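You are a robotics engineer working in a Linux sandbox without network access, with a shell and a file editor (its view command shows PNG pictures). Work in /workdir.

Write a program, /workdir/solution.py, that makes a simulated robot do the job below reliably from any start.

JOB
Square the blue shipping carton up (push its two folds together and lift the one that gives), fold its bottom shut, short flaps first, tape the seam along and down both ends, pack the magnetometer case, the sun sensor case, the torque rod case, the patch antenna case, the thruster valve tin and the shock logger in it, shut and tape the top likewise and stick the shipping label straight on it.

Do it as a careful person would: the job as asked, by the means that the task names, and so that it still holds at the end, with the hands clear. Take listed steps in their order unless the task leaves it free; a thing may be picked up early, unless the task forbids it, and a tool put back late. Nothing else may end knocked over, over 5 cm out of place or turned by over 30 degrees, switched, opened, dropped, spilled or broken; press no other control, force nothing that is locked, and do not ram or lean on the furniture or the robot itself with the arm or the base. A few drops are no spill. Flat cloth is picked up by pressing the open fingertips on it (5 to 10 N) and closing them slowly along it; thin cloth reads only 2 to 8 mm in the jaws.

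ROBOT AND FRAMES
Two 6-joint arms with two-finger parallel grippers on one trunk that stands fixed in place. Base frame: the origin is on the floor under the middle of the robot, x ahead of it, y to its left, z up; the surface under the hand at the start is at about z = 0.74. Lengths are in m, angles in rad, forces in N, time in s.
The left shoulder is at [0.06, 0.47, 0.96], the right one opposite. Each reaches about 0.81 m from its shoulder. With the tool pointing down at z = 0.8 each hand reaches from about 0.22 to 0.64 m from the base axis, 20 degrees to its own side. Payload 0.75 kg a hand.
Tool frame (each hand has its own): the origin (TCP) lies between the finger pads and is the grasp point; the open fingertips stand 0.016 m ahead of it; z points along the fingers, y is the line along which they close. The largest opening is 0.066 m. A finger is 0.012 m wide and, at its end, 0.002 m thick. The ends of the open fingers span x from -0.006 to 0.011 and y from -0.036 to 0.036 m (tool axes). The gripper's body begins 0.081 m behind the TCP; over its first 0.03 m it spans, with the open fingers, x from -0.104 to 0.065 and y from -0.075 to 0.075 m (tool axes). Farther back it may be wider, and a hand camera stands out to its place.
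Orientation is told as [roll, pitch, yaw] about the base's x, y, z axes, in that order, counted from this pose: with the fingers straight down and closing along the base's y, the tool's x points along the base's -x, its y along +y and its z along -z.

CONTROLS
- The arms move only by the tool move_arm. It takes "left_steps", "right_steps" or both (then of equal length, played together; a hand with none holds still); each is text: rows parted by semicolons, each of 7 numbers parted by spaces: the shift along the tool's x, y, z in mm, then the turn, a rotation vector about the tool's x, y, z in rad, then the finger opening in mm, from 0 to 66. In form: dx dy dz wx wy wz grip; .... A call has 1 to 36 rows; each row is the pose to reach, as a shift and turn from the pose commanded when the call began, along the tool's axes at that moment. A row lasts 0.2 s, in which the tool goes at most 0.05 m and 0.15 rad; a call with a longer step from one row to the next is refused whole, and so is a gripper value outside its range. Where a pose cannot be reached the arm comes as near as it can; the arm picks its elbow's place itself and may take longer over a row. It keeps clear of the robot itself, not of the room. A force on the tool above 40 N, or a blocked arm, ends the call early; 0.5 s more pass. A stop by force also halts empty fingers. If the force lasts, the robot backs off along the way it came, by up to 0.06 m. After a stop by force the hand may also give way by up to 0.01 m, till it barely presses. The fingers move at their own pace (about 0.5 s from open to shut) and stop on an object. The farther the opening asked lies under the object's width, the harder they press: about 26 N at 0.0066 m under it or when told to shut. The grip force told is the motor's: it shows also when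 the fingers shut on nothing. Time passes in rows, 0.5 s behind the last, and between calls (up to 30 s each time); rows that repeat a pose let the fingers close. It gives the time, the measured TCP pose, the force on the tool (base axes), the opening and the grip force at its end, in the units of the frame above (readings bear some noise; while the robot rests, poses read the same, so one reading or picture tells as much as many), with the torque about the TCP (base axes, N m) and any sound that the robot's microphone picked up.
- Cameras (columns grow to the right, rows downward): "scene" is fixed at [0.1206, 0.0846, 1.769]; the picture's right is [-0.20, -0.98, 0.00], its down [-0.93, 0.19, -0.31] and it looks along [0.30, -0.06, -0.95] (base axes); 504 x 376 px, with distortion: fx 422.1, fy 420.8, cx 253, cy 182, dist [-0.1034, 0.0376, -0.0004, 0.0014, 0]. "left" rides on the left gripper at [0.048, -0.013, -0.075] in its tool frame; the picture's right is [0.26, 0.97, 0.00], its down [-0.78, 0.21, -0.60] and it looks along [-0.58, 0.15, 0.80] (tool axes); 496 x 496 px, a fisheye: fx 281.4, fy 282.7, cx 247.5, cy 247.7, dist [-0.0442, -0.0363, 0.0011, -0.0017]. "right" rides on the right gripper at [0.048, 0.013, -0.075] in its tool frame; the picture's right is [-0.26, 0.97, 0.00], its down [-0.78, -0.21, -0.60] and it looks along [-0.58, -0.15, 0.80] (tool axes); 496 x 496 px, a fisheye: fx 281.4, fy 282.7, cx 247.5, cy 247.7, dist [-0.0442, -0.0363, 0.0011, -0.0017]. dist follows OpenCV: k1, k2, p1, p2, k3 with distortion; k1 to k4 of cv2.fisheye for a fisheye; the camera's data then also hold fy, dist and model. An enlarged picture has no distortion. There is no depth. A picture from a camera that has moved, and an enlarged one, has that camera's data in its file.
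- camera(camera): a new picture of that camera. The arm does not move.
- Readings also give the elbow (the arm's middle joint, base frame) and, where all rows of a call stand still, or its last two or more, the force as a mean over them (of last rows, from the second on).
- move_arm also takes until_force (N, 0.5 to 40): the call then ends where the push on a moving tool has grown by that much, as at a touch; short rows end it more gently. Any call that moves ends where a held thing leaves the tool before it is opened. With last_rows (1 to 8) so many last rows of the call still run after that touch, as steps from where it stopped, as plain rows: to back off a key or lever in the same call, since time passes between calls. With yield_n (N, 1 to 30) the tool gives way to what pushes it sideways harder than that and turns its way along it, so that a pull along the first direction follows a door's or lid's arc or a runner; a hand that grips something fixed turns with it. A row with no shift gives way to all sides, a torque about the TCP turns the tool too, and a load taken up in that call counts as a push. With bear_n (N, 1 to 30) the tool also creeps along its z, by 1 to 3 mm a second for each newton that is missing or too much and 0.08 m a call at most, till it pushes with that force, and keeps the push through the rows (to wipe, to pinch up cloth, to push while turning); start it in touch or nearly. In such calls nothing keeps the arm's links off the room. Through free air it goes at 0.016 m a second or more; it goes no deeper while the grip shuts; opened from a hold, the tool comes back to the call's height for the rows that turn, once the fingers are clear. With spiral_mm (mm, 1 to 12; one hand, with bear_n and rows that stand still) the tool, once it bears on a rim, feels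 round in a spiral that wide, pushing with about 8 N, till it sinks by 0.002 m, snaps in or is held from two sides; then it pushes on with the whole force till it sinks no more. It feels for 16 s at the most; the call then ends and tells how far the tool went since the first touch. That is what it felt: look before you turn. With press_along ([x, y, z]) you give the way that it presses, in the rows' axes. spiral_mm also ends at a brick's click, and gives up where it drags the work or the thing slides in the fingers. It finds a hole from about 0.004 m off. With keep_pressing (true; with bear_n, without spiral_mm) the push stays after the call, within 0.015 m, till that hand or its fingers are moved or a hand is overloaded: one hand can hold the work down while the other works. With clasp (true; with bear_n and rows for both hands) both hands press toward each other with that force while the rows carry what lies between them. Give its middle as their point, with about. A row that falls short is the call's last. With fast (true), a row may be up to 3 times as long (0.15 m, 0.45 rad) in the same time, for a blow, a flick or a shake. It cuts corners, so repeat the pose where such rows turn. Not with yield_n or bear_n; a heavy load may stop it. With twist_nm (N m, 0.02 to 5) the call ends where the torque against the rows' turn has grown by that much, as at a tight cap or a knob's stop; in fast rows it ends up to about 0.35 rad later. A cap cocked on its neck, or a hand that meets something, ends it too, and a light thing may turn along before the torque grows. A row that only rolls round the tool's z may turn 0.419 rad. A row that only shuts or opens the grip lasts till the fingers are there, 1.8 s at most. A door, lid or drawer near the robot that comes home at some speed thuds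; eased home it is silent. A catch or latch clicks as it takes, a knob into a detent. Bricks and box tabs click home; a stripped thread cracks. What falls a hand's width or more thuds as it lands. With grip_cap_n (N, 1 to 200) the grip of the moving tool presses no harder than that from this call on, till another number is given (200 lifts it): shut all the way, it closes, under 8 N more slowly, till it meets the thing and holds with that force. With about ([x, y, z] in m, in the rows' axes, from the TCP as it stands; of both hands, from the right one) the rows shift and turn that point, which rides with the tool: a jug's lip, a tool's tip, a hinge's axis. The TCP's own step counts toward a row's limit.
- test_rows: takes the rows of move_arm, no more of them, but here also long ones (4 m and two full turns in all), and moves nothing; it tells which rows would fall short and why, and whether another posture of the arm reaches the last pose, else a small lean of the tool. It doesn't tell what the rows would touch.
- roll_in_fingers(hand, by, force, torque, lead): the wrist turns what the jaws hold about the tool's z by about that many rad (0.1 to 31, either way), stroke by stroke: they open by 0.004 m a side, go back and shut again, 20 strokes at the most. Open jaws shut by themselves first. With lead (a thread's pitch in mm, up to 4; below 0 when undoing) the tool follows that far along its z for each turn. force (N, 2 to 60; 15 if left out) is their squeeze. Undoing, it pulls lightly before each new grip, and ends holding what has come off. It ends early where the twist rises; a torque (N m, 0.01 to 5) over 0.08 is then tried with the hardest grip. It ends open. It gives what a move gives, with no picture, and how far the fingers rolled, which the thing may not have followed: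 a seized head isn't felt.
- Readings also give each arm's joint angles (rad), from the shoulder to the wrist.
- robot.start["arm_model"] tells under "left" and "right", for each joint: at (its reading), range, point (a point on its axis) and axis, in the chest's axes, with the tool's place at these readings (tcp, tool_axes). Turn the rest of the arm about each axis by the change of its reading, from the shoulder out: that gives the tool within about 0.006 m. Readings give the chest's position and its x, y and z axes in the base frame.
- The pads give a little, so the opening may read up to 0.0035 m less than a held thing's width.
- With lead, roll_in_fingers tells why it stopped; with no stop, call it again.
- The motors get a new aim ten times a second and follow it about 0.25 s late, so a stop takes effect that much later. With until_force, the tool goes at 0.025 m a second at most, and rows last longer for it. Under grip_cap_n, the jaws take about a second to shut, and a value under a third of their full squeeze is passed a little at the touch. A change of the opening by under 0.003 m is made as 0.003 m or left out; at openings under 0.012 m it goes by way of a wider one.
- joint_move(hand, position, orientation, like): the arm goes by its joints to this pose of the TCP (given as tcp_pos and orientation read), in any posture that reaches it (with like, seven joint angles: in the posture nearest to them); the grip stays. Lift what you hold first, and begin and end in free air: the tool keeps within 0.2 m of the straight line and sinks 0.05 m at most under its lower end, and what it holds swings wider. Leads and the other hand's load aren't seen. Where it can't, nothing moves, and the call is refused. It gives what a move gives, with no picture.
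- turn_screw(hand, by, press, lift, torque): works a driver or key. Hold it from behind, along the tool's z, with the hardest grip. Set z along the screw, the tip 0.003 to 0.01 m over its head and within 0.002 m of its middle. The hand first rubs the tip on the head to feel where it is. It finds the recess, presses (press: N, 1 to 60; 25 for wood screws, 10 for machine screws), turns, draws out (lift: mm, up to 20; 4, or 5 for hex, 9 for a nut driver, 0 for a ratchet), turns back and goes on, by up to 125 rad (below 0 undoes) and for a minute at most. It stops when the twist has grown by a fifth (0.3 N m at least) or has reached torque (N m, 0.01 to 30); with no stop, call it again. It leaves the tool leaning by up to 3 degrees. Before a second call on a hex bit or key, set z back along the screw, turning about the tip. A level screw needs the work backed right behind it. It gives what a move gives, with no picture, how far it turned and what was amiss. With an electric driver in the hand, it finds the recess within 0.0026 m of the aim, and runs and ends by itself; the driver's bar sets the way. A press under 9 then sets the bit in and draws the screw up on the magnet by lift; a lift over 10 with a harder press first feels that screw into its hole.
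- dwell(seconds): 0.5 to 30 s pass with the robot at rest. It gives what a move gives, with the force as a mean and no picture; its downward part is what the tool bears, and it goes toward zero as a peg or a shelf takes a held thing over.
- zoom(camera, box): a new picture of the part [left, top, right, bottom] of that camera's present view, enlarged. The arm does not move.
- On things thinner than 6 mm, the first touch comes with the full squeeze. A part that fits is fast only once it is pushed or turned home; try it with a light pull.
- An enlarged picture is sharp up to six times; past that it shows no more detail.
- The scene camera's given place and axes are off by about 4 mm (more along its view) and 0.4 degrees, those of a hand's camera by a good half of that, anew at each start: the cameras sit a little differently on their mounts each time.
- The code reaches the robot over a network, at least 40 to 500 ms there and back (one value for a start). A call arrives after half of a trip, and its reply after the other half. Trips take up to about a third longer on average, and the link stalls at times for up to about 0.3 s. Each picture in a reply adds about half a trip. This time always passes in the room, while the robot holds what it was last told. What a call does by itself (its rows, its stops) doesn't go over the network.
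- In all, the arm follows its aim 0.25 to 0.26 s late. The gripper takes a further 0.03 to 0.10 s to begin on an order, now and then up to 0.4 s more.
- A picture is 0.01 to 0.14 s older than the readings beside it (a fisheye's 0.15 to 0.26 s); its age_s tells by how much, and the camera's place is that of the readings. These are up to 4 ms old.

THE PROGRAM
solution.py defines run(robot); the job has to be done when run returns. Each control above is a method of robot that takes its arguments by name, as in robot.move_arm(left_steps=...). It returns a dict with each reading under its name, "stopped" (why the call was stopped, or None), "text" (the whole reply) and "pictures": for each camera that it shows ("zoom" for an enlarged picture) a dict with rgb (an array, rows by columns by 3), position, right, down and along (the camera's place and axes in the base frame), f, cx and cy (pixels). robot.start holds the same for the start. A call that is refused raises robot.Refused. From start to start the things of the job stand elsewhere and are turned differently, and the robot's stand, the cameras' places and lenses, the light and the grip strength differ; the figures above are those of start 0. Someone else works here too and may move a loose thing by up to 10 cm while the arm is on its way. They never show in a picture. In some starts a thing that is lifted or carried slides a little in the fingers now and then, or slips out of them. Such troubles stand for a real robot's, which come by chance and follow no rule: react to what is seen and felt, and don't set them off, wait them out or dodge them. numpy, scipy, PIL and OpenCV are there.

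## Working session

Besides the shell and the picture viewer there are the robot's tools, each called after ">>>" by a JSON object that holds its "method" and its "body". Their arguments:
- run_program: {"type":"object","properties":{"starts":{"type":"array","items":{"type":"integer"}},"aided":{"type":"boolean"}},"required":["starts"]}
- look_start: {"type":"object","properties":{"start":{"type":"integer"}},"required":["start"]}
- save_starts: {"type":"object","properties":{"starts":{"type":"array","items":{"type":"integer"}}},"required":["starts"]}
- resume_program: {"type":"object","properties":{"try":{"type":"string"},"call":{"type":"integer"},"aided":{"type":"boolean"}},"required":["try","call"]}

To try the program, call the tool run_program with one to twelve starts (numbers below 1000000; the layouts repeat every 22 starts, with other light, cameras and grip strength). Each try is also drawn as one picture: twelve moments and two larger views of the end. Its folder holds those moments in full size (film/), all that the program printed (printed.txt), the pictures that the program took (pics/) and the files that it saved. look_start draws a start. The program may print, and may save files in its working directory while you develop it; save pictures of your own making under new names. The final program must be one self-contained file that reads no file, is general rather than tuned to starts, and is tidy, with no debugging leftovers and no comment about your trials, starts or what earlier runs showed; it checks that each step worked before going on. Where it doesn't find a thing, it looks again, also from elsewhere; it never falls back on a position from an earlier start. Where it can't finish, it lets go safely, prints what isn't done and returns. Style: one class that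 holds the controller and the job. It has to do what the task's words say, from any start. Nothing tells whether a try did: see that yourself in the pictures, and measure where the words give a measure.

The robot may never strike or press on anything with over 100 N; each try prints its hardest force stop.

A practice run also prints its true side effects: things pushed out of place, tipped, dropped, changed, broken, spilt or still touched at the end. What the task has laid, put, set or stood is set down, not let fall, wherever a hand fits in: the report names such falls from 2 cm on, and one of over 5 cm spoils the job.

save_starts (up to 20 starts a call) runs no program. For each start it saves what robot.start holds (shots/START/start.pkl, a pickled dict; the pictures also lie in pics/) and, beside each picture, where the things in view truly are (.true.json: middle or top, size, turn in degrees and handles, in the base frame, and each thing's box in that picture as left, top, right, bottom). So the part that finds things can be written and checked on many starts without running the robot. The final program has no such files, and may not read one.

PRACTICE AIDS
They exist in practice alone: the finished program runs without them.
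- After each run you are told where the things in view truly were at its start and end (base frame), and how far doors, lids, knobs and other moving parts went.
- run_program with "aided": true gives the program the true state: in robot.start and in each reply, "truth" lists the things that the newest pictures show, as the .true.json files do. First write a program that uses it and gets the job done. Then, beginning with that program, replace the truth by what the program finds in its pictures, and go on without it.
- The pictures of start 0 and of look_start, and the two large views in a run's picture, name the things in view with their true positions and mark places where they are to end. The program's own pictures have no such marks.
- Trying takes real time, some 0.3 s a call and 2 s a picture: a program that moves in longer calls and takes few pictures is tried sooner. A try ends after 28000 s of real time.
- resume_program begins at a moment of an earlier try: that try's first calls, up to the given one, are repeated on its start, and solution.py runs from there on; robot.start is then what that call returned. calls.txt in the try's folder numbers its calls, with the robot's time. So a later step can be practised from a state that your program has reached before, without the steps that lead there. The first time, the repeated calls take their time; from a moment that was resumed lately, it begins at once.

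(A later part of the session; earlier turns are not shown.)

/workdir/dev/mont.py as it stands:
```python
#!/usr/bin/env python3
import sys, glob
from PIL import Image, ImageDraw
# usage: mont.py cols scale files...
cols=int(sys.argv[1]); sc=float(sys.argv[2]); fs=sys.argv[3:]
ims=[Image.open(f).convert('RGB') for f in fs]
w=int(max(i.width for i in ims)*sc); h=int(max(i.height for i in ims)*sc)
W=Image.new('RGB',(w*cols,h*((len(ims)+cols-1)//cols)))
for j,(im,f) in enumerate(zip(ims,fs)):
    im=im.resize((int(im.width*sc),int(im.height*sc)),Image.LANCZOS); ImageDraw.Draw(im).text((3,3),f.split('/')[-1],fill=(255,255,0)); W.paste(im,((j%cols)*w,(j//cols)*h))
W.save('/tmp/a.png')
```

```bash
cd /workdir; tail -6 runs/099_start2/log.txt; cat src/40_seeing.py
```

```text
as is 1.0 [None, None, (-0.23, ' body'), (-0.22, ' body'), (-0.19, ' body'), (-0.16, ' body'), (-0.17, ' body')]
as is 1.08 [None, None, (-0.23, ' body'), (-0.22, ' body'), (-0.2, ' body'), (-0.16, ' body'), (-0.17, ' body')]
as is 1.2 [(-0.32, 'lder)'), None, (-0.23, ' body'), (-0.21, ' body'), (-0.2, ' body'), (-0.16, ' body'), (-0.16, 'tched')]
as is 1.3 [(-0.25, 'lder)'), (-0.31, 'lder)'), (-0.23, ' body'), (-0.21, ' body'), (-0.19, ' body'), (-0.11, 'tched'), (-0.0, 'tched')]
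down 1.2 [None, None, None, (-0.23, ' body'), (-0.19, ' body'), (-0.15, ' body'), (-0.16, 'tched')]
level 1.2 [(-0.11, 'lder)'), (-0.14, 'lder)'), (-0.18, 'lder)'), (-0.22, 'lder)'), (-0.22, ' body'), (-0.16, ' body'), (-0.16, 'tched')]

    # ------------------------------------------------------------ seeing

    def forget(self, key, spread=None, value=0):
        """Begin anew with one part of the estimate."""
        part = PART[key]
        self.state[part] = value
        self.doubt[part], self.doubt[:, part] = 0, 0
        self.doubt[part, part] = np.diag(np.square(SPREADS[key] if spread is None else spread))

    def expect(self, name, T, shift=0.03, turn=0.3):
        """Take a thing to lie at about this pose, unsure only of its place and its turn on the level."""
        self.base[name] = T
        self.forget(name, vec(shift, shift, 5 * EXACT, EXACT, EXACT, EXACT if name == TIN else turn))

    def where(self, name, state=None):
        change, T = (self.state if state is None else state)[PART[name]], self.base[name]
        return shifted(turned(T, change[3:], T[:3, 3]), change[:3])

    def boxes(self, name, state=None, seen=False):
        """A thing's boxes, or those of them whose outline is looked for."""
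        T = self.where(name, state)
        if name != CARTON:
            return placed(T, (OUTLINES if seen else SHAPES)[name])
        shear, *upper = (self.state if state is None else state)[PART[FOLDS]]
        boxes = placed(T, carton_boxes(shear, upper, self.lower_flaps))
        boxes[:, 0, 2] += TABLE - corners(boxes)[..., 2].min() + T[2, 3] - self.base[name][2, 3]
        return boxes

    def touches_table(self, hand):
        """Correct the estimate by the hand's lower fingertip lying on the table, unless it is too far off for that."""
        T, points, axes = chain(hand, self.read_joints(hand) + self.offsets(hand))
        tip = min(apply(T, np.outer((-1, 1), (0, self.gap(hand) / 2 + 0.002, 0))), key=lambda p: p[2])
        if abs(TABLE - tip[2]) < 0.005:
            slope = np.zeros(len(self.state))
            slope[PART["zero", hand]] = slope[PART["play", hand]] = np.cross(axes, tip - points)[:, 2]
            gain = self.doubt @ slope / (slope @ self.doubt @ slope + 0.0003 ** 2)
            self.state += gain * (TABLE - tip[2])
            self.doubt -= np.outer(gain, slope @ self.doubt)

    def true_camera(self, view, state):
        """The pose that the camera of a view truly had, and how the estimate shifts and turns that."""
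        camera, T, frame = view["camera"], view["told"], view["told"][:3, :3]
        effect = np.zeros((6, len(state)))
        if camera != SCENE:
            q = view["joints"] + state[PART["zero", camera]] + state[PART["play", camera]]
            hand, points, axes = chain(camera, q)
            T = hand @ inverse(forward(camera, view["joints"])) @ T
            frame = T[:3, :3]
            effect[:, PART["zero", camera]] = effect[:, PART["play", camera]] = np.c_[np.cross(axes, T[:3, 3] - points), axes].T
        effect[:, PART["mount", camera]] = np.kron(np.eye(2), frame)
        mount = state[PART["mount", camera]]
        return T @ pose(mount[:3], rot(mount[3:])), effect

    def view(self, camera, points=None, margin=0.03):
        """An enlarged picture that takes in these points, or all there is to see."""
        lens = self.lenses[camera]
        size = np.array(lens["rgb"].shape[1::-1])
        low, high = np.zeros(2), size - 1.0
        if camera != SCENE:
            self.call("dwell", seconds=0.5)
        if points is not None:
            T = camera_pose(lens) if camera == SCENE else self.at(camera) @ self.mounts[camera]
            p = apply(inverse(T), np.reshape(points, (-1, 3)))
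            pixels = lens_pixels(lens, (p[:, None] + CORNERS * (margin, margin, 0)).reshape(-1, 3))
            middle, half = (pixels.min(0) + pixels.max(0)) / 2, np.maximum(np.ptp(pixels, axis=0) / 2, size / 14)
            low, high = np.clip(middle - half, 0, size - 41), np.clip(middle + half, 40, size - 1)
        picture = self.call("zoom", camera=camera, box=[int(v) for v in (*low, *high)])["pictures"]["zoom"]
        view = dict(camera=camera, rgb=picture["rgb"], told=camera_pose(picture), f=picture["f"],
                    centre=vec(picture["cx"], picture["cy"]), joints=camera in HANDS and self.read_joints(camera))
        view["pose"] = self.true_camera(view, self.state)[0]
        body = {hand: arm_balls(hand, self.read_joints(hand) + self.offsets(hand), self.gap(hand), *self.held[hand])
                for hand in HANDS}
        if camera != SCENE:
            body[camera] = body[camera][:2 * len(FINGER)]
        balls = np.vstack(list(body.values()))
        cubes = np.concatenate([balls[:, None, :3], view["pose"][:3, :3].T * balls[:, 3, None, None]], axis=1)
        view["hidden"] = silhouette(view, cubes)
        return view

    def fit(self, name, view, reach):
        """Lay a thing's outline on a view. Gives the share of it that fits, the estimate and that one's doubt."""
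        free = np.r_[PART[name], PART[FOLDS]] if name == CARTON else np.r_[PART[name]]
        view, state, like = dict(view), self.state.copy(), likeness(name, view)
        known = np.linalg.inv(self.doubt)
        for reach in np.geomspace(max(reach, 0.004), 0.003, 3 + int(reach ** 0.5 * 25)):
            view["pose"], effect = self.true_camera(view, state)
            boxes = self.boxes(name, state, True)
            edge, share, normals = rim(view, boxes)
            if len(edge) < 12:
                return 0, self.state, self.doubt
            points = rim_points(boxes, edge, share)
            local = apply(inverse(view["pose"]), points)
            pixel = local[:, 2] / view["f"]
            miss, in_sight = find_edges(view, like, project(view, points), normals, np.maximum(reach / pixel, 3))
            found, miss = np.isfinite(miss), np.nan_to_num(miss) * pixel
            across = np.c_[normals, -(normals * local[:, :2]).sum(1) / local[:, 2]] @ view["pose"][:3, :3].T
            slope = -np.c_[across, np.cross(points - view["pose"][:3, 3], across)] @ effect
            for i in free[np.diag(self.doubt)[free] > 2 * EXACT ** 2]:
                nudged = self.boxes(name, state + 1e-5 * (np.arange(len(state)) == i), True)
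                slope[:, i] = ((rim_points(nudged, edge, share) - points) * across).sum(1) / 1e-5
            noise, step = np.hypot(0.0015, pixel) + (reach - 0.003) / 2, np.zeros(len(state))
            for _ in range(4):
                weight = found / noise ** 2 / (1 + ((miss - slope @ step) / np.maximum(reach / 3, pixel)) ** 2)
                sureness = known + slope.T * weight @ slope
                step = np.linalg.solve(sureness, slope.T @ (weight * miss) + known @ (self.state - state))
            state += step
        fits = found & (np.abs(miss - slope @ step) < 0.0015 + pixel)
        return fits.sum() / max(in_sight.sum(), 0.35 * len(edge)), state, np.linalg.inv(sureness)

    def see(self, name, camera=SCENE, reach=0.03, enough=0.55):
        """Look at a thing that is about where it is taken to be. Tells whether it was seen there."""
        view = self.view(camera, corners(self.boxes(name)), reach + 0.01)
        share, state, doubt = self.fit(name, view, reach)
        if share >= enough:
            self.state, self.doubt = state, doubt
        return share >= enough

    def gaze(self, hand, point, distance, lean, roll):
        """Joint angles at which the hand's camera has a point ahead of the fingers; lean is outward and sideways."""
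        out = unit((point - SHOULDER[hand]) * (1, 1, 0))
        along = unit(out * math.tan(lean[0]) + np.cross(UP, out) * math.tan(lean[1]) - UP)
        T = facing(point - along * distance, along, x=-rot(UP * roll) @ out)
        return solve(hand, T @ pose((-0.03, 0, 0)))

    def look_from_above(self, hand, point, distance, lean=(0.2, 0), roll=0.0):
        """Bring the hand's camera over a point, leaning outward as far as the reach needs. Tells whether it could."""
        gap = self.room(hand)
        for further, more in itertools.product((0, 0.06, 0.12), (0, 0.2, 0.4, 0.6)):
            q = self.gaze(hand, point, distance + further, (lean[0] + more, lean[1]), roll)
            if q is not None and gap(q) > 0.04:
                self.travel(hand, q)
                return True
        return False

    def scan(self, camera, area, side=0.55):
        """Views of an area of the table, given by two corners, tile by tile."""
        counts = np.ceil(np.ptp(area, axis=0) / side).astype(int)
        size = np.ptp(area, axis=0) / counts
        tiles = [area[0] + size * index + np.outer((0, 1), size) for index in np.ndindex(*counts)]
        return [(self.view(camera, corners(box((*tile.mean(0), TABLE + 0.04), (*size, 0.08))), 0.05), tile)
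                for tile in tiles]

    def seek(self, name, scan):
        """Try the places in a scan that look most like a thing. Tells whether it is at one of them."""
        T, before = self.where(name), (self.state.copy(), self.doubt.copy(), self.base[name])
        turns = np.radians({CARTON: np.arange(-48, 49, 3), GUN: np.arange(0, 360, 4), LABEL: np.arange(-60, 61, 5),
                            TIN: [0]}.get(name, np.arange(0, 180, 10)))
        places = [place for view, tile in scan for place in
                  likely_places(view, likeness(name, view), self.boxes(name, seen=True), T[:3, 3], tile, turns)]
        for _, x, y, turn in sorted(places, reverse=True)[:4]:
            self.expect(name, pose((x, y, self.base[name][2, 3]), rot(UP * turn) @ T[:3, :3]), 0.015, 0.15)
            if self.see(name, scan[0][0]["camera"], 0.012 if name in (CARTON, GUN) else 0.008):
                return True
        self.state, self.doubt, self.base[name] = before
        return False

    def find(self, name, area, scan=None):
        """Search an area for a thing: with the scene camera, with the arms out of its way, and from the hands."""
        if self.seek(name, scan or self.scan(SCENE, area)):
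            return
        free = [hand for hand in HANDS if not self.held[hand]]
        self.park(*free)
        if self.seek(name, self.scan(SCENE, area, 0.35)) or self.seek(name, self.scan(SCENE, WORKTOP)):
            return
        for point in level_grid(np.add(area[0], 0.1), area[1], 0.2, TABLE).reshape(-1, 3):
            for hand in sorted(free, key=lambda hand: math.dist(SHOULDER[hand], point))[:1]:
                self.park(*[other for other in free if other != hand])
                if self.look_from_above(hand, point, 0.3) and self.seek(name, self.scan(hand, around(point, 0.12))):
                    return
        raise Failed(f"the {name} is nowhere to be seen")

    def check_place(self, name):
        """Make sure of where a thing is, which someone may have moved. Tells whether it is where it was."""
        T = self.where(name)
        self.loosen(name, 0.005, 0.05)
        if not self.see(name, SCENE, 0.012):
            self.find(name, around(T[:3, 3], 0.15))
        return not self.has_moved(name, T)

    def expect_carton(self, T, folds, spread=STANDING):
        self.expect(CARTON, T, 0.02, 0.1)
        self.forget(FOLDS, spread, np.radians(folds))

    def see_guesses(self, guesses, spread=STANDING):
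        """Find the carton by the best of some guesses at its pose and at the angles of its shear and its upper flaps."""
        view, fits = self.view(SCENE, [T[:3, 3] for T, _ in guesses], 0.24), []
        for search in (False, True):
            for T, folds in guesses:
                self.expect_carton(T, folds, spread)
                if search:
                    self.seek(CARTON, [(view, around(T[:3, 3], 0.15))])
                fits.append((*self.fit(CARTON, view, 0.01 if search else 0.025), self.base[CARTON]))
                if fits[-1][0] > 0.78:
                    break
            share, self.state, self.doubt, self.base[CARTON] = max(fits, key=lambda fit: fit[0])
            if share > 0.7:
                return
        self.check_place(CARTON)

    def look_round(self):
        """Make sure of where the loose things lie."""
        names = [name for name in (*ITEMS, GUN) if name in self.base]
        view = self.view(SCENE, [self.where(name)[:3, 3] for name in names], 0.1)
        view["hidden"] |= silhouette(view, self.boxes(CARTON))
        for name in names:
            self.loosen(name, 0.003, 0.03)
            if self.fit(name, view, 0.008)[0] < 0.55:
                self.check_place(name)

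    def loosen(self, name, shift=0.03, turn=0.3):
        """Allow that a thing has shifted and turned on the level."""
        self.expect(name, pose((*self.where(name)[:2, 3], self.base[name][2, 3]), self.where(name)[:3, :3]), shift, turn)

    def survey(self):
        """Find all that the job needs, and what stands round it."""
        self.park(*sorted(HANDS, key=lambda hand: abs(self.at(hand)[1, 3]), reverse=True))
        whole = self.view(SCENE, corners(box((0.5, 0, TABLE), (0.75, 1, 0))))
        self.forget(FOLDS, [0.003] + [EXACT] * 4, (rad(2), 0, 0, 0, 0))
        self.expect(CARTON, facing((0.4, 0, TABLE), (-1, 0, 0), x=(0, 1, 0)))
        middle = np.array(((0.25, -0.35), (0.65, 0.2)))
        self.find(CARTON, middle, [(whole, middle)])
        for names, area in ((ITEMS, ((0.22, -0.25), (0.74, 0.6))), ((GUN, LABEL), ((0.32, -0.68), (0.82, -0.2)))):
            scan = self.scan(SCENE, area)
            for name in names:
                self.expect(name, pose((*np.mean(area, 0), TABLE + HEIGHTS[name])))
                self.find(name, area, scan)
        self.fixtures["feeder"] = placed(self.where(LABEL), FEEDER)
        self.gun_place, self.edge = self.where(GUN), table_edge(whole)
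        foot = board_foot(whole, self.surroundings("table", "platform"))
        self.fixtures["board"] = placed(foot @ pitched(20), box((0.05, 0, 0.2), (0.1, 0.52, 0.4)))

    def calibrate(self):
        """Learn where the joints' zero points truly are from each hand's views of the flat carton."""
        for hand, side in SIDES:
            seen = 0
            for along, distance, lean, roll in ((0.05, 0.26, (0.3, 0), 0.9), (0.12, 0.17, (0.1, 0.5), -0.3),
                                                (0, 0.18, (0.7, 0), 0), (0.08, 0.2, (0.2, -0.5), 1.3)):
                point = apply(self.where(CARTON), (along * side, 0, 0))
                if self.look_from_above(hand, point, distance, (lean[0], lean[1] * side), roll * side):
                    seen += self.see(CARTON, hand, 0.035) or not self.check_place(CARTON) and self.see(CARTON, hand, 0.035)
            self.park(hand)
            if not seen:
                raise Failed(f"the {hand} hand's camera doesn't show the carton")

    def approach(self, name, plan):
        """Bring hands near a thing, as plan() gives their joint angles and openings, and look whether it is still there."""
        for _ in range(4):
            goals = plan()
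            for hand, (q, opening) in goals.items():
                self.travel(hand, q, opening)
            before = self.where(name)
            self.loosen(name, 0.004, 0.03)
            seen = [self.see(name, hand, 0.01) for hand in goals]
            if (any(seen) or self.see(name, SCENE, 0.01)) and not self.has_moved(name, before):
                return
            self.park(*goals)
            self.check_place(name)
        raise Failed(f"the {name} isn't where it was seen")

    def has_moved(self, name, before):
        return np.dot(apart(before, self.where(name)), (1, 0.05)) > 0.014
```

```bash
cd /workdir; sed -n 1,150p src/10_sight.py
```

```text
# ---------------------------------------------------------------- pictures
# A view is an enlarged picture, which has no distortion: rgb, the camera's pose, its focal length and its centre.

def camera_pose(picture):
    return pose(picture["position"], np.column_stack([picture[axis] for axis in ("right", "down", "along")]))


def project(view, points):
    p = apply(inverse(view["pose"]), points)
    return view["centre"] + view["f"] * p[..., :2] / np.maximum(p[..., 2:], 0.004)


def on_level(view, pixels, z):
    rays = np.c_[(np.reshape(pixels, (-1, 2)) - view["centre"]) / view["f"], np.ones(np.size(pixels) // 2)]
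    rays, eye = rays @ view["pose"][:3, :3].T, view["pose"][:3, 3]
    return eye + rays * (z - eye[2]) / rays[:, 2:]


def lens_pixels(lens, p):
    """Where points, given in a camera's own axes, lie in its plain picture."""
    off = np.linalg.norm(p[:, :2], axis=1, keepdims=True) + 1e-9
    r = np.minimum(np.arctan2(off, p[:, 2:]), 1.1)
    if lens.get("model") != "fisheye":
        r = np.tan(r)
    k1, k2 = lens.get("dist", (0, 0))[:2]
    return vec(lens["cx"], lens["cy"]) + lens["f"] * p[:, :2] / off * r * (1 + k1 * r ** 2 + k2 * r ** 4)


def sample(image, pixels):
    at = np.asarray(pixels, np.float32).reshape(-1, pixels.shape[-2], 2)
    values = cv2.remap(image, at, None, cv2.INTER_LINEAR, borderMode=cv2.BORDER_REPLICATE)
    return values.reshape(pixels.shape[:-1] + image.shape[2:])


def filled(shape, outlines):
    mask = np.zeros(shape, np.uint8)
    for outline in np.clip(outlines, -8000, 8000):
        cv2.fillConvexPoly(mask, cv2.convexHull(np.round(outline * 8).astype(np.int32)), 255, shift=3)
    return mask


def silhouette(view, boxes):
    points = corners(boxes)
    ahead = (apply(inverse(view["pose"]), points)[..., 2] > 0.01).sum(1) >= 4
    return filled(view["rgb"].shape[:2], project(view, points[ahead]))


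def rim(view, boxes, count=140):
    """Points on the outline of boxes: their edges, their shares along these, and the outward normals in the picture."""
    mask = silhouette(view, boxes)
    contours = cv2.findContours(mask, cv2.RETR_LIST, cv2.CHAIN_APPROX_NONE)[0]
    pixels = np.vstack([c[:, 0] for c in contours] + [np.zeros((2, 2))])
    pixels = pixels[::1 + len(pixels) // count]
    ends = corners(boxes)[:, EDGES].reshape(-1, 2, 3)
    a, b = project(view, ends).transpose(1, 0, 2)
    share = np.clip(((pixels[:, None] - a) * (b - a)).sum(2) / (((b - a) ** 2).sum(1) + 1e-9), 0, 1)
    miss = np.linalg.norm(a + share[..., None] * (b - a) - pixels[:, None], axis=2)
    edge = miss.argmin(1)
    share = share[np.arange(len(edge)), edge]
    normal = unit((b - a)[edge, ::-1] * (1, -1) + 1e-9)
    across = sample(mask, pixels[:, None] + normal[:, None] * vec(-5, -2.5, 2.5, 5)[:, None]) > 127
    good = (across[:, :2] != across[:, 2:][:, ::-1]).all(1) & (across[:, 0] == across[:, 1]) & (miss.min(1) < 1.5)
    near, far = np.maximum(apply(inverse(view["pose"]), ends[edge])[..., 2].T, 0.004)
    share = share * near / (share * near + (1 - share) * far)
    return edge[good], share[good, None], (normal * np.where(across[:, :1], 1, -1))[good]


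def rim_points(boxes, edge, share):
    ends = corners(boxes)[:, EDGES].reshape(-1, 2, 3)[edge]
    return ends[:, 0] * (1 - share) + ends[:, 1] * share


def find_edges(view, likeness, pixels, normals, reach):
    """How far along its normal each pixel is from where the likeness ends (or nan), and whether that place is in sight."""
    step = np.maximum(reach / 10, 1)
    t = np.arange(-14, 15)
    at = pixels[:, None] + normals[:, None] * (step[:, None] * t)[..., None]
    like, colour = sample(likeness, at), sample(view["rgb"].astype(np.float32), at)
    hidden = (sample(view["hidden"], at) > 0) | (at < 1).any(2) | (at > np.subtract(likeness.shape[::-1], 2)).any(2)
    k, rows = np.arange(4, len(t) - 4), np.arange(len(pixels))
    blind = hidden[:, k - 3] | hidden[:, k] | hidden[:, k + 3]
    drop = np.where(blind, 0, sum(like[:, k - j] - like[:, k + j] for j in (1, 2, 3)) / 3)
    best = (drop - 0.25 * np.abs(t[k]) * (step / reach)[:, None]).argmax(1)
    strip = colour[rows[:, None], k[best, None] + np.arange(-4, 5)]
    inner, outer = strip[:, :2].mean(1, keepdims=True), strip[:, -2:].mean(1, keepdims=True)
    cover = ((strip[:, 2:7] - outer) * (inner - outer)).sum(2) / (((inner - outer) ** 2).sum(2) + 1)
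    offset = (t[k[best]] - 2.5 + np.clip(cover, 0, 1).sum(1)) * step
    return np.where(drop[rows, best] > 0.4, offset, np.nan), ~blind[:, len(k) // 2]


HUES = {CARTON: (210, 25), GUN: (15, 30), TAPE: (30, 20), MAGNETOMETER: (137, 30), SUN_SENSOR: (48, 12), ROD: (260, 25), LOGGER: (23, 13)}


def likeness(name, view):
    """How much each pixel looks like a thing, from 0 to 1. Colours are taken relative to the light table."""
    image = cv2.GaussianBlur(view["rgb"].astype(np.float32), (0, 0), 0.7)
    plain = image[np.ptp(image, axis=2) < 0.25 * image.max(2)]
    if len(plain) > 1000:
        image = image * 160 / np.percentile(plain, 75, axis=0).astype(np.float32)
    hue, saturation, value = cv2.split(cv2.cvtColor(image / 160, cv2.COLOR_RGB2HSV))
    if name == TIN:
        return np.clip((0.75 - value) / 0.22, 0, 1) * np.clip((0.25 - saturation) / 0.1, 0, 1) * (value > 0.28)
    if name == LABEL:
        return np.clip((image.min(2) / 160 - 0.4) / 0.45, 0, 1)
    saturation *= value / (value + 0.08)
    vivid, dark = np.clip((saturation - 0.15) / 0.2, 0, 1), np.clip((0.55 - value) / 0.25, 0, 1)
    own = dark * (value < 0.3) * (1 - vivid)
    if name != ANTENNA:
        own = vivid * np.clip((HUES[name][1] - np.abs(wrap(hue - HUES[name][0], 360))) / 5, 0, 1)
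    if name in ITEMS:
        band = 2 + int(0.005 * view["f"] / (view["pose"][2, 3] - TABLE))
        return np.maximum(vivid, dark) * (cv2.dilate(cv2.blur(own, (2, 2)), None, iterations=band) > 0.3)
    return np.maximum(own, dark * (1 - vivid)) if name == GUN else own


def around(point, reach):
    return np.array([point[:2] - reach, point[:2] + reach])


def level_grid(low, high, cell, z):
    x, y = np.meshgrid(*[np.arange(a, b, cell) for a, b in zip(low, high)])
    return np.stack([x, y, np.full_like(x, z)], axis=2)


def likely_places(view, like, boxes, middle, area, turns):
    """The best few (score, x, y, turn) in an area at which the outline of boxes, turned about a middle, would match a view."""
    size = np.linalg.norm(corners(boxes) - middle, axis=2).max()
    cell = max(0.0015, size / 60)
    half = int(1.6 * size / cell) + 5
    grid = level_grid(area[0] - half * cell, area[1] + half * cell, cell, middle[2])
    pixels = project(view, grid)
    level = sample(like, pixels) * (sample(view["hidden"], pixels) == 0)
    ray = grid.mean((0, 1)) - view["pose"][:3, 3]
    scores = []
    for turn in turns:
        points = (corners(boxes) - middle) @ rot(UP * turn).T
        mask = filled((2 * half + 1,) * 2, (points - points[..., 2:] * ray / ray[2])[..., :2] / cell + half) // 255
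        inner, outer = mask - cv2.erode(mask, None, iterations=3), cv2.dilate(mask, None, iterations=4) - mask
        scores.append(cv2.filter2D(level, -1, inner / inner.sum() - outer / outer.sum())[half:-half, half:-half])
    best, places = np.max(scores, axis=0), []
    while len(places) < 3 and best.max() > 0.12:
        row, column = np.unravel_index(best.argmax(), best.shape)
        turn = turns[np.argmax([score[row, column] for score in scores])]
        places.append((best[row, column], *grid[row + half, column + half, :2], turn))
        cv2.circle(best, (int(column), int(row)), half // 2, 0, -1)
    return places
```

```bash
cd /workdir/src; cat dry.py dry_more.py | cut -c1-260; cat 55_carry.py
```

```text
#!/usr/bin/env python3
# dry run of solution.py on an ideal robot that always sees what it expects: checks reach, clearance and row sizes
import sys, pickle, json, os, numpy as np
st=int(sys.argv[1]); os.environ['DRY']=f'start{st}'; exec(open(os.environ.get('SOL','/workdir/solution.py')).read())
S0=pickle.load(open(f'/workdir/shots/{st}/start.pkl','rb')); TR={t['name']:t for t in json.load(open(f'/workdir/shots/{st}/pics/000_scene.true.json'))['things']}
class R:
    class Refused(Exception): pass
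    def __init__(s): s.start=dict(S0); s.t=0
    def rep(s):
        r={k:v for k,v in s.start.items() if k!='pictures'}; r.update(stopped=None,time=s.t,text=''); p=s.p
        for h in HANDS:
            if h not in p.joints: continue
            T=backed(forward(h,p.joints[h]),TIP); r[h+'_tcp_pos']=list(T[:3,3]); r[h+'_orientation']=list(Rotation.from_matrix(T[:3,:3]@FINGERS_DOWN).as_euler('xyz')); r[h+'_joint angles']=list(np.insert(p.joints[h]*JOINT_SIGN[h],2,0)); r[h+'_finger_gap']=p.gr
        return r
    def move_arm(s,**k): s.t+=0.2*max(len(v.split(';')) for n,v in k.items() if 'steps' in n)+0.7; return s.rep()
    def joint_move(s,**k): return s.rep()
    def dwell(s,seconds): s.t+=seconds; return s.rep()
    def zoom(s,camera,box):
        p=dict(s.start['pictures'][camera])
        if camera in HANDS: T=forward(camera,s.p.joints[camera])@s.p.mounts[camera]; p.update(position=T[:3,3],right=T[:3,0],down=T[:3,1],along=T[:3,2])
        return dict(s.rep(),pictures={'zoom':p})
_init=Dev.__init__
def init(s,robot,*a): robot.p=s; _init(s,robot,*a)
Dev.__init__=init; Dev.fit=lambda s,n,v,r:(1,s.state.copy(),s.doubt.copy()); Dev.told=lambda s,t='':None
_send=Packer.send
def send(s,rows,**o):
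    for h in rows:
        d=np.abs(np.diff([s.joints[h]]+[q for q,_ in rows[h]],axis=0)).max()
        if d>0.45: print('JUMP',h,d)
    return _send(s,rows,**o)
Packer.send=send
def survey(s):
    L=pickle.load(open('/workdir/dev/layouts.pkl','rb'))[st]; s.park(RIGHT,LEFT); x,y,a=L[CARTON]; u=-heading(rad(a)); s.forget(FOLDS,[.003]*5,(rad(2),0,0,0,0)); s.expect(CARTON,facing(vec(x,y,TABLE)-u*0.085,np.cross(UP,u),x=u))
    for n in (*ITEMS,GUN,LABEL): x,y,a=L[n]; s.expect(n,upright((x,y,TABLE+HEIGHTS[n]),rad(a+90*(n==LABEL))))
    s.fixtures['feeder']=placed(s.where(LABEL),FEEDER); s.edge=L['edge']; s.gun_place=s.where(GUN); s.fixtures['board']=placed(upright((*L['foot'][:2],TABLE),L['foot'][2])@pose(R=rot((0,rad(20),0))),box((0.05,0,0.2),(0.1,0.52,0.4)))
Dev.survey=survey; Dev.calibrate=lambda s:None
if len(sys.argv)<3: Dev.show=lambda s,t='':None
if os.path.exists('/workdir/src/dry_more.py'): exec(open('/workdir/src/dry_more.py').read())
os.makedirs('/tmp/dry',exist_ok=True); os.chdir('/tmp/dry'); r=R(); run(r); print('dry end',st,r.t)
import textwrap
_SRC=open(os.environ.get('SOL','/workdir/solution.py')).read()
def patch(name,*pairs):
    i=_SRC.index('    def '+name+'('); m=re.search(r'\n(    def |    # ---|\S)',_SRC[i+8:]); src=textwrap.dedent(_SRC[i:i+8+m.start()])
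    for a,b in pairs:
        assert a in src,(name,a); src=src.replace(a,b)
    exec(src,globals()); setattr(Packer,name,globals()[name])
patch('lift_fold',(' and span() > LENGTH + WIDTH - 0.015',''),(' and 0.005 < before - span() < 0.024',''))
_roll=Packer.roll
Packer.roll=lambda s,*a,**k:_roll(s,*a,**k) or True
patch('press_roller',('(trails(point + inward * depth) - free > (0.009, 0.0004)).any()','trails(point + inward * depth) is not None and depth > 0.03'))
patch('tear_off',('return (sample','return True or (sample'))
patch('pick',('abs(self.gap(hand) - width) > 0.006','False'))
Packer.gap=lambda s,h:max(s.reading[h+'_finger_gap'],{GUN:0.0216,LABEL:0,None:0}.get(s.holding[h],min(ITEMS.get(s.holding[h],(0,0))[:2])))
patch('take_gun',('abs(self.gap(RIGHT) - 0.022) > 0.004','False'))

    # ------------------------------------------------------------ moving the carton

    def hull(self):
        """The box round the square carton with its upper flaps straight, in its own frame."""
        points = corners(carton_boxes(SQUARE, np.zeros(4), self.lower_flaps)).reshape(-1, 3)
        return box((points.min(0) + points.max(0)) / 2, np.ptp(points, axis=0))

    def resting(self, T, lift=0.0):
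        """A pose of the carton, raised or lowered until its lowest point is so high over the table."""
        return shifted(T, UP * (TABLE + lift - corners(placed(T, self.hull()))[..., 2].min()))

    def spots(self, places, *rolls):
        """The carton's poses at places (x, y, yaw), with x counted from as near to the robot as the table allows."""
        near = max(self.edge + 0.085, 0.35)
        return [self.resting(upright((near + x, y, 0), rad(yaw)) @ rolled(roll)) for x, y, yaw in places for roll in rolls or [0]]

    def rated(self, spots, then=lambda T, most: most):
        """The spots that are clear of other things, each with how easy then(T, most) finds the next steps there."""
        others = balls_round(self.surroundings(CARTON, "table", "platform"))
        rooms = [(T, min(0.9, clearance(others, placed(T, self.hull())) / 0.025)) for T in spots]
        return [(T, then(T, room)) for T, room in rooms if room > 0]

    def see_carton(self, *flaps):
        """Measure where the squared carton is; its upper flaps are as they were, or at one of these sets of angles."""
        T = self.resting(self.where(CARTON))
        self.see_guesses([(T, (90, *angles)) for angles in flaps or [self.flaps()]])

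    def clasps(self, side, *poses):
        """Ways to lay the fingers' ends, which alone hold by friction, on a short wall: high up at all these poses."""
        middle = sum(T[2, :3] * (0.875 - T[2, 3]) for T in poses).clip((0, -0.045, -0.03), (0, 0.045, 0.03))
        return [facing(middle + (side * (LENGTH / 2 + CARD), 0, 0), (-side, 0, 0), y=(0, sign, 0)) @ pitched(pitch)
                for pitch in (8, 0, -8) for sign in (1, -1)]

    def ease_of_clasping(self, T, most=0.9):
        return self.ease_of(*[(self.clasps(side, T), lambda H, hand=hand: {hand: [backed(T @ H, 0.035), T @ H]}, CLASP)
                              for hand, side in SIDES], most=most)

    def stand_up(self, *then):
        """Lift the carton by its short walls and roll it, a quarter at a time, till the flaps to be folded point up."""
        for _ in range(8):
            T = self.where(CARTON)
            if T[2, 2] > 0.5:
                return
            self.look_round()
            if self.ease_of_clasping(T) < 0.4:
                self.slide_shut() if T[2, 2] < -0.5 else self.slide_lying()
                continue
            spots = (self.spots(ACROSS, 90, -90), self.ease_of_clasping) if T[2, 2] < -0.5 else (self.spots(ACROSS), *then)
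            self.carry(self.rated(*spots), self.clasps, CLASP, CLASP, 0.04, 10)
        raise Failed("the carton doesn't get turned over")

    def slide(self, spots, *how):
        """Slide the carton to the best of some rated spots, or half of the way if the hands can't follow it there."""
        return self.carry(spots + [(blend(self.where(CARTON), T, 0.5), 0.7 * ease) for T, ease in spots], *how)

    def slide_lying(self):
        """Nudge the carton on its side to where both hands can clasp it."""
        def grasps(side, start, _):
            up = start[2, :3]
            tip, way = vec(side * (LENGTH / 2 + CARD + 0.005), 0, 0) + up * 0.03, -side * vec(1, 0, 0)
            return [facing(tip, way * math.sin(rad(tilt)) - up * math.cos(rad(tilt)), y=(0, 0, sign))
                    for tilt in (55, 42, 68) for sign in (1, -1)]

        T = self.where(CARTON)
        off = wrap(SQUARE - azimuth(T[:3, 0]))
        spots = [shifted(turned(T, UP * off * share, T[:3, 3]), heading(SQUARE - off + off * share / 2) * by)
                 for by in (0, 0.04, -0.04, 0.08, -0.08, 0.12, -0.12) for share in (1, 0.5, 0)]
        self.slide(self.rated(spots, self.ease_of_clasping), grasps, CLASP, CLASP)

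    def slide_shut(self):
        """Slide the carton, taped side up, to where both hands can clasp it; each goes astride a corner."""
        def grasps(side, *_):
            out = side * unit((1, 1, 0))
            tip = side * vec(LENGTH / 2 + CARD, WIDTH / 2 + CARD, 0) + out * (0.005 - CLASP / 2) - UP * 0.02
            return [facing(tip, UP * math.cos(rad(tilt)) - out * math.sin(rad(tilt)), y=np.cross(UP, out) * sign)
                    for tilt in (55, 40) for sign in (-1, 1)]

        self.slide(self.rated(self.spots(ACROSS, 180), self.ease_of_clasping), grasps, CLASP, CLASP)

    def slide_open(self):
        """Slide the carton by its two standing long flaps to where the tape gun can run along all of its seam."""
        def grasps(side, *_):
            return [pointing(vec(side * along, -side * (WIDTH + CARD) / 2, HINGE[0] + FLAP - 0.035), vec(-side, 0, 0), tilt,
                             y=(0, sign, 0)) for along, tilt in ((0.06, 20), (0.06, 0), (0.08, 40), (0.09, 60), (0, 0)) for sign in (1, -1)]

        self.look_round()
        spots = self.rated(self.spots(ASLANT), self.ease_of_taping)
        for _ in range(4):
            if 0.6 * self.slide(spots, grasps, 0.04, 0, 0.003) < self.ease_of_taping(self.where(CARTON)):
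                return
        raise Failed("the carton doesn't get to where it can be taped")

    def carry(self, spots, grasps, wide, narrow, lift=0.0, squeeze=0):
        """Take the carton in both hands to the best of some rated spots. Gives that one's rating."""
        others = balls_round(self.surroundings(CARTON, "table", "platform"))
        way = {}

        def course(goal):
            start = self.resting(self.where(CARTON))
            between = [self.resting(blend(start, goal, t), lift) for t in np.linspace(0, 1, 9)]
            return [start, *between, self.resting(goal, min(lift, 0.006)), goal]

        def path(grasp, steps):
            poses = [T @ grasp for T in steps[:1] + steps[1:-2:2] + steps[-1:]]
            return [backed(poses[0], back), *poses, backed(poses[-1], back)]

        def plan():
            best = 0
            for goal, rating in spots:
                if rating <= 1.1 * best:
                    continue
                steps, tried = course(goal), {}
                ease = min(rating, *[0.2 + clearance(others, placed(T, self.hull())) / 0.02 for T in steps[3:]])
                try:
                    for hand, side in SIDES:
                        tried[hand] = self.easiest("hold the carton", grasps(side, steps[0], goal),
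                                                   lambda grasp: {hand: path(grasp, steps)}, CARTON,
                                                   opening=wide, least=1.1 * best, most=ease)
                        ease = self.ease
                except Failed:
                    continue
                best = ease
                way.update(tried, goal=goal, rating=rating)
            if not best:
                raise Failed("there is no way to move the carton")
            return {hand: (way[hand][1][hand], wide) for hand in HANDS}

        def holding(poses):
            return {hand: [self.pressing(hand, T @ way[hand][0], -side * squeeze * T[:3, 0]) for T in poses]
                    for hand, side in SIDES}

        def beside(T, *gaps):
            return {hand: [backed(T @ way[hand][0], gap) for gap in gaps] for hand in HANDS}

        back = 0.035 if narrow else 0.06
        self.approach(CARTON, plan)
        steps = course(way["goal"])
        self.move(beside(steps[0], 0.008), 0.06)
        self.move(holding(steps[:1]), 0.025)
        self.set_grip(dict.fromkeys(HANDS, narrow))
        if self.move(holding(steps[1:-1]), 0.08):
            self.move(holding(steps[-1:]), 0.02, rest=1)
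        else:
            self.move({hand: shifted(self.aim(hand), -UP * lift) for hand in HANDS}, 0.03)
        self.set_grip(dict.fromkeys(HANDS, wide))
        self.move({hand: [backed(self.at(hand), gap) for gap in (0.003, back)] for hand in HANDS}, 0.05)
        self.expect(CARTON, steps[-1])
        self.park(*HANDS)
        between = [blend(steps[0], steps[-1], t) for t in (0.7, 0.3)]
        poses = steps[-1], steps[0], *[resting_on(T, end) for T in between for end in (steps[-1], steps[0])]
        self.see_guesses([(T, (90, *self.flaps())) for T in poses])
        return way["rating"]
```

```bash
cd /workdir/runs/096_start2; n=$(grep -n "in the way" log.txt | head -1 | cut -d: -f1); sed -n "$((n-14)),$((n+1))p" log.txt | sed 's/| r \[ 0.1[^|]*//' | cut -c1-230;  n=$(grep -n "checkpoint s8" log.txt | head -1 | cut -d: -f1); sed -n "$((n-9)),$((n+1))p" log.txt | sed 's/| r \[ 0.1[^|]*//' | cut -c1-230; awk '/== 9/,/== 14/' log.txt | grep " mv " | sed 's/| r \[ 0.1[^|]*//' | awk '$0 ~ /0\.7[0-9]* *\]/' | cut -c1-120
```

```text
 truth ([0.44, 0.042, 0.792], -88.0, 90) bbf=90 bw=88 fbf=90 lbf=90 btf=1 lw=92 ftf=1 ltf=0 rw=92 rtf=-0 rbf=90
checkpoint s7 call 288
NOTE 0.35,0.03,91 
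== 8 pack the magnetometer case
  [289] fit magnetometer scene 0.75 [0.375 0.302 0.754] 63.1  
  easiest take the magnetometer case ['T', 0.05, 0] {'l': (0.78, [-0.5, 0.2, 2.0, 0.0, 0.9, -1.6])}
  [292] fit magnetometer left 0.99 [0.376 0.305 0.754] 63.6  [ 0.9 -0.1 -0.4 -3.8 -0.1 -0.6]
[293] t=777 mv | l [0.375 0.304 0.757] e[-1  0 -1] F[ 2 -1  2] g66.0 
[294] t=779 mv | l [0.374 0.305 0.746] e[-1  0  0] F[ 1 -1  2] g66.0 
[296] t=783 mv | l [0.377 0.305 0.806] e[1 0 0] F[-1  1 -5] g49.1/33 
  [297] fit carton scene 0.89 [0.355 0.031 0.792] 91.4 [88.  2.  0. 13.  7.] 
  easiest pack the magnetometer case [1, 18, 0] {'l': (0.97, [-1.0, 0.5, 1.0, 0.1, 1.1, -2.6])}
[299] t=792 mv | l [ 0.408 -0.054  0.829] e[13 -9 44] F[ 0  6 26] g49.1/33 
[300] t=794 mv | l [ 0.413 -0.056  0.829] e[ 18 -11  57] F[-1 10 30] g49.1/33 
Mishap: something is in the way of the magnetometer case.
[301] t=797 mv | l [ 0.408 -0.051  0.899] e[0 0 1] F[-1  1 -4] g49.1/32 
[313] t=824 mv | l [0.336 0.3   0.759] e[-1 -1  0] F[ 2 -1  2] g66.0 
[314] t=825 mv | l [0.335 0.302 0.746] e[-2  0  0] F[ 2 -1  2] g66.0 
[316] t=830 mv | l [0.338 0.3   0.807] e[ 1 -1  1] F[-1  0 -4] g49.1/33 
  [317] fit carton scene 0.96 [0.361 0.019 0.792] 96.3 [88.  0.  5. 13.  1.] 
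  easiest pack the magnetometer case [1, 18, 0] {'l': (0.87, [-1.0, 0.6, 0.9, 0.1, 1.2, -2.7])}
[319] t=839 mv | l [ 0.408 -0.053  0.786] e[1 0 2] F[ 0 -2  1] g49.1/33 
[320] t=841 mv | l [ 0.407 -0.053  0.771] e[ 0  0 -1] F[ 1 -2  1] g49.1/32 
[322] t=846 mv | l [ 0.408 -0.032  0.99 ] e[ 3 -1  4] F[ 0  1 -3] g62.1 
 truth ([0.446, 0.031, 0.792], -83.0, 90) bbf=90 bw=88 fbf=90 lbf=90 btf=1 lw=92 ftf=-1 ltf=0 rw=92 rtf=-1 rbf=90
checkpoint s8 call 322
== 9 pack the sun sensor case
[328] t=855 mv | l [0.614 0.256 0.767] e[ 2 -2  2] F[-6  3  2] g62.1 
[329] t=856 mv | l [0.617 0.254 0.756] e[ 2 -2  2] F[-7  2  2] g62.1 
[334] t=869 mv | l [0.396 0.03  0.785] e[0 1 2] F[0 0 1] g46.2/32 
[335] t=871 mv | l [0.396 0.03  0.771] e[0 1 2] F[0 1 3] g46.2/33 
[343] t=888 mv | l [0.667 0.425 0.76 ] e[ 2 -1  1] F[-9  1  1] g46.2 
[344] t=890 mv | l [0.67  0.425 0.749] e[2 0 2] F[-6  1  2] g46.2 
[349] t=904 mv | l [ 0.333 -0.047  0.772] e[0 0 1] F[0 0 1] g27.2/33 
[350] t=906 mv | l [ 0.333 -0.047  0.759] e[0 0 1] F[-2  2  3] g27.2/33 
[358] t=924 mv | l [0.535 0.284 0.758] e[ 1  1 -1] F[ 1 -1  2] g66.0 
[359] t=926 mv | l [0.534 0.284 0.746] e[0 1 0] F[ 3 -2  2] g66.0 
[364] t=936 mv | l [0.39  0.103 0.784] e[0 0 2] F[ 1 -2  2] g53.9/33 
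[365] t=938 mv | l [0.388 0.102 0.77 ] e[-1  0  2] F[ 0 -3  1] g53.9/32 
[373] t=951 mv | l [0.457 0.317 0.758] e[-1  0  1] F[ 2 -1  2] g65.9 
[374] t=952 mv | l [0.456 0.317 0.746] e[-1  0  0] F[0 0 2] g65.9 
[379] t=965 mv | l [0.324 0.033 0.776] e[ 0 -2  3] F[ 1 -2  1] g45.5/33 
[380] t=966 mv | l [0.322 0.034 0.76 ] e[-1  0  1] F[-1  2  1] g45.5/33 
[388] t=982 mv | l [0.412 0.503 0.757] e[-1 -1 -1] F[2 0 2] g53.5 
[389] t=983 mv | l [0.41  0.503 0.745] e[-2 -1 -1] F[2 0 3] g53.5 
[394] t=996 mv | l [0.318 0.096 0.782] e[0 0 3] F[2 0 1] g34.9/33 
[395] t=998 mv | l [0.318 0.096 0.767] e[0 0 1] F[1 0 1] g34.9/33 
```

```bash
cd /workdir/src; sed -n 150,190p 10_sight.py; cat 60_flaps.py; python3 /workdir/dev/mont.py 3 0.8 ../runs/096_start2/f0297_carton.png ../runs/096_start2/f0317_carton.png ../runs/096_start2/p13.png
```

```text
def table_edge(view):
    """The x of the table's near edge: the last place, going away from the robot, where the level grows much lighter."""
    grid = level_grid((0.12, -0.45), (0.4, 0.45), 0.002, TABLE)
    light = sample(view["rgb"].max(2).astype(np.float32), project(view, grid))
    rise = np.median(light[:, 5:] - light[:, :-5], axis=0) / np.median(light[:, -20:])
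    return grid[0, 2 + np.flatnonzero(rise >= min(0.1, rise.max()))[-1], 0]


def board_foot(view, others):
    """The pose of the foot of the board with the instructions: the nearest long dark line behind the things."""
    grid = level_grid((0.5, -0.55), (0.95, 0.55), 0.002, TABLE)
    pixels = project(view, grid)
    lines = cv2.morphologyEx(sample(view["rgb"].max(2), pixels), cv2.MORPH_BLACKHAT, np.ones((1, 7), np.uint8))
    lines = np.minimum(lines, 12) * (cv2.dilate(sample(silhouette(view, others), pixels), None, iterations=4) == 0)
    turns, scores = np.radians(np.arange(-30, 31)), []
    for turn in turns:
        line = filled((201, 201), [100 + np.outer((-95, 95), heading(turn + SQUARE)[:2])])
        scores.append(cv2.filter2D(lines.astype(np.float32), -1, line / line.sum(), borderType=cv2.BORDER_CONSTANT))
    turn, row, column = np.unravel_index(np.argmax(scores), np.shape(scores))
    column = np.flatnonzero(scores[turn][row] > 0.6 * np.max(scores))[0]
    return upright(grid[row, column], turns[turn])


# What is estimated on the way: each arm's zero points and the play in its joints, each camera's shift and turn on
# its mount, each thing's shift and turn from where it was taken to be, and the carton's shear and upper flaps.
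SCENE, FOLDS = "scene", "folds"
SPREADS = {FOLDS: np.ones(5), ("mount", SCENE): vec(0.003, 0.003, 0.006, 0.005, 0.005, 0.005),
           **{("mount", hand): vec(0.0015, 0.0015, 0.0015, 0.003, 0.003, 0.003) for hand in HANDS},
           **{("zero", hand): vec(0.015, 0.012, 0.012, 0.045, 0.04, 0.04) for hand in HANDS},
           **{("play", hand): vec(0.003, 0.003, 0.003, 0.005, 0.005, 0.005) for hand in HANDS},
           **{name: np.ones(6) for name in (CARTON, *SHAPES)}}
PART = {key: slice(end - len(spread), end)
        for (key, spread), end in zip(SPREADS.items(), np.cumsum([len(s) for s in SPREADS.values()]))}
EXACT = 1e-4
LYING, STANDING = [0.15] + [0.02] * 4, [0.04] + [0.15] * 4  # how unsure a guess at the shear and the flaps is

    # ------------------------------------------------------------ folding the flaps

    def flaps(self):
        return np.degrees(self.state[PART[FOLDS]][1:])

    def at_short_flap(self, hand, T, angle, lean, out=0.0):
        """The inner finger of an open hand on the short flap on its side, and the way in which that flap gives."""
        inward, across = T[:3, 0] * (-1 if hand == LEFT else 1), T[:3, 1]
        along, onward = [inward * math.sin(a) + UP * math.cos(a) for a in (rad(angle), rad(angle + 90))]
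        tip = T[:3, 3] - inward * (LENGTH + CARD) / 2 + UP * HINGE[1] + along * 0.05 - onward * (0.003 + out)
        H = pointing(tip, inward, np.interp(angle, (0, 70), (42, 33)), y=T[:3, 0])
        H = H @ pose((0, 0.03 if hand == LEFT else -0.03, 0), rot((0, rad(lean), 0)))
        return H, onward

    def short_flap_path(self, hand, T, lean):
        return ([self.at_short_flap(hand, T, 0, lean, 0.035)[0]]
                + [self.at_short_flap(hand, T, angle, lean)[0] for angle in (0, 45, 90, 140)])

    def fold_short_flaps(self):
        """Push both short flaps in together, and hold them far past shut until they stay shut."""
        leans = {}

        def plan():
            goals = {}
            for hand in HANDS:
                leans[hand], q = self.easiest("fold the short flaps", (0, -12, 12, -24),
                                              lambda lean: {hand: self.short_flap_path(hand, self.where(CARTON), lean)},
                                              CARTON, opening=0.06)
                goals[hand] = q[hand], 0.06
            return goals

        def push(angles, share, out=0.0, speed=0.06):
            paths = {hand: [] for hand in HANDS}
            for hand, angle in itertools.product(HANDS, angles):
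                H, onward = self.at_short_flap(hand, self.where(CARTON), angle, leans[hand], out)
                paths[hand].append(self.pressing(hand, H, onward * share * np.interp(angle, (0, 120, 136), (0, 5, 9))))
            return self.move(paths, speed)

        for seconds in (15, 30, 30):
            self.approach(CARTON, plan)
            if push(range(0, 137, 8), 1):
                self.call("dwell", seconds=seconds)
            push(range(128, 70, -12), 0.3)
            self.move({hand: shifted(self.aim(hand), UP * 0.09) for hand in HANDS})
            self.forget(FOLDS, value=np.radians((90, 0, 85, 0, 85)))
            self.park(*HANDS)
            self.see_carton((0, 85, 0, 85), (0, 55, 0, 55), (0, 0, 0, 0))
            if self.flaps()[1::2].min() > 76:
                return
        raise Failed("the short flaps don't stay shut")

    def at_long_flap(self, hand, T, angle, lean, out=0.0, along=0.03):
        """Shut fingers on the long flap that is the hand's own, and the way in which that flap gives."""
        inward = vec(0, 1 if hand == LEFT else -1, 0)
        radial, onward = [inward * math.sin(a) + UP * math.cos(a) for a in (rad(angle), rad(angle + 90))]
        tip = (vec(along, 0, HINGE[0]) - inward * (WIDTH + CARD) / 2 + radial * np.interp(angle, (0, 90), (0.065, 0.05))
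               - onward * (0.004 + out))
        return T @ pointing(tip, inward, np.interp(angle, (0, 90), (40, 30)), x=(1, 0, 0)) @ pitched(-lean), T[:3, :3] @ onward

    def straddle(self, T):
        """The left hand with a finger on each long flap, near their left ends."""
        return T @ pointing(vec(0.06, 0, TOP + 0.003), vec(-1, 0, 0), 40, x=(1, 0, 0))

    def beside_seam(self, T, choice):
        """The left hand on its own long flap, out of the tape gun's way."""
        along, turn = choice
        toward = heading(SQUARE + rad(turn))
        return T @ pointing(vec(along, -0.062, TOP + 0.003), toward, 40, x=toward)

    def long_flap_search(self, hand, T):
        def path(lean):
            poses = [self.at_long_flap(hand, T, *at)[0] for at in ((0, lean, 0.035), (45, lean), (90, lean))]
            return {hand: poses + [self.straddle(T) if hand == LEFT else shifted(poses[-1], -0.1 * T[:3, 0])]}

        return (25, 15, 35) if hand == LEFT else (0, -15, 15), path, 0

    def fold_long_flaps(self):
        """Fold both long flaps together, and leave the left hand holding them down."""
        leans = {}

        def plan():
            goals = {}
            for hand in HANDS:
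                leans[hand], q = self.easiest("fold the long flaps", *self.long_flap_search(hand, self.where(CARTON))[:2],
                                              CARTON, opening=0)
                goals[hand] = q[hand], 0
            return goals

        def pushing(hand, angle, force, along=0.03):
            H, onward = self.at_long_flap(hand, T, angle, leans[hand], along=along)
            return self.pressing(hand, H, onward * force)

        self.approach(CARTON, plan)
        T = self.where(CARTON)
        if not self.move({hand: [pushing(hand, angle, angle / 15) for angle in range(0, 91, 6)] for hand in HANDS}, 0.06):
            raise Failed("the long flaps don't fold")
        self.move({RIGHT: [pushing(RIGHT, 90, 4, along) for along in (-0.076, -0.07)]}, 0.05)
        first, turning = self.at_long_flap(LEFT, T, 90, leans[LEFT])[0], []
        for t in np.linspace(0.1, 1, 10):
            H = blend(first, self.straddle(T), t)
            turning.append((self.pressing(LEFT, shifted(H, UP * OPEN / 2 * t * abs(H[2, 1])), -UP * (6 + 10 * t)), OPEN * t))
        self.move({LEFT: turning}, 0.05)
        self.move({RIGHT: shifted(self.at(RIGHT), UP * 0.08 + T[:3, 1] * 0.04)})
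        self.forget(FOLDS, STANDING, np.radians([90] * 5))
        self.park(RIGHT)
        self.see_carton()
        if self.flaps()[::2].min() < 80:
            raise Failed("the long flaps aren't shut")
```

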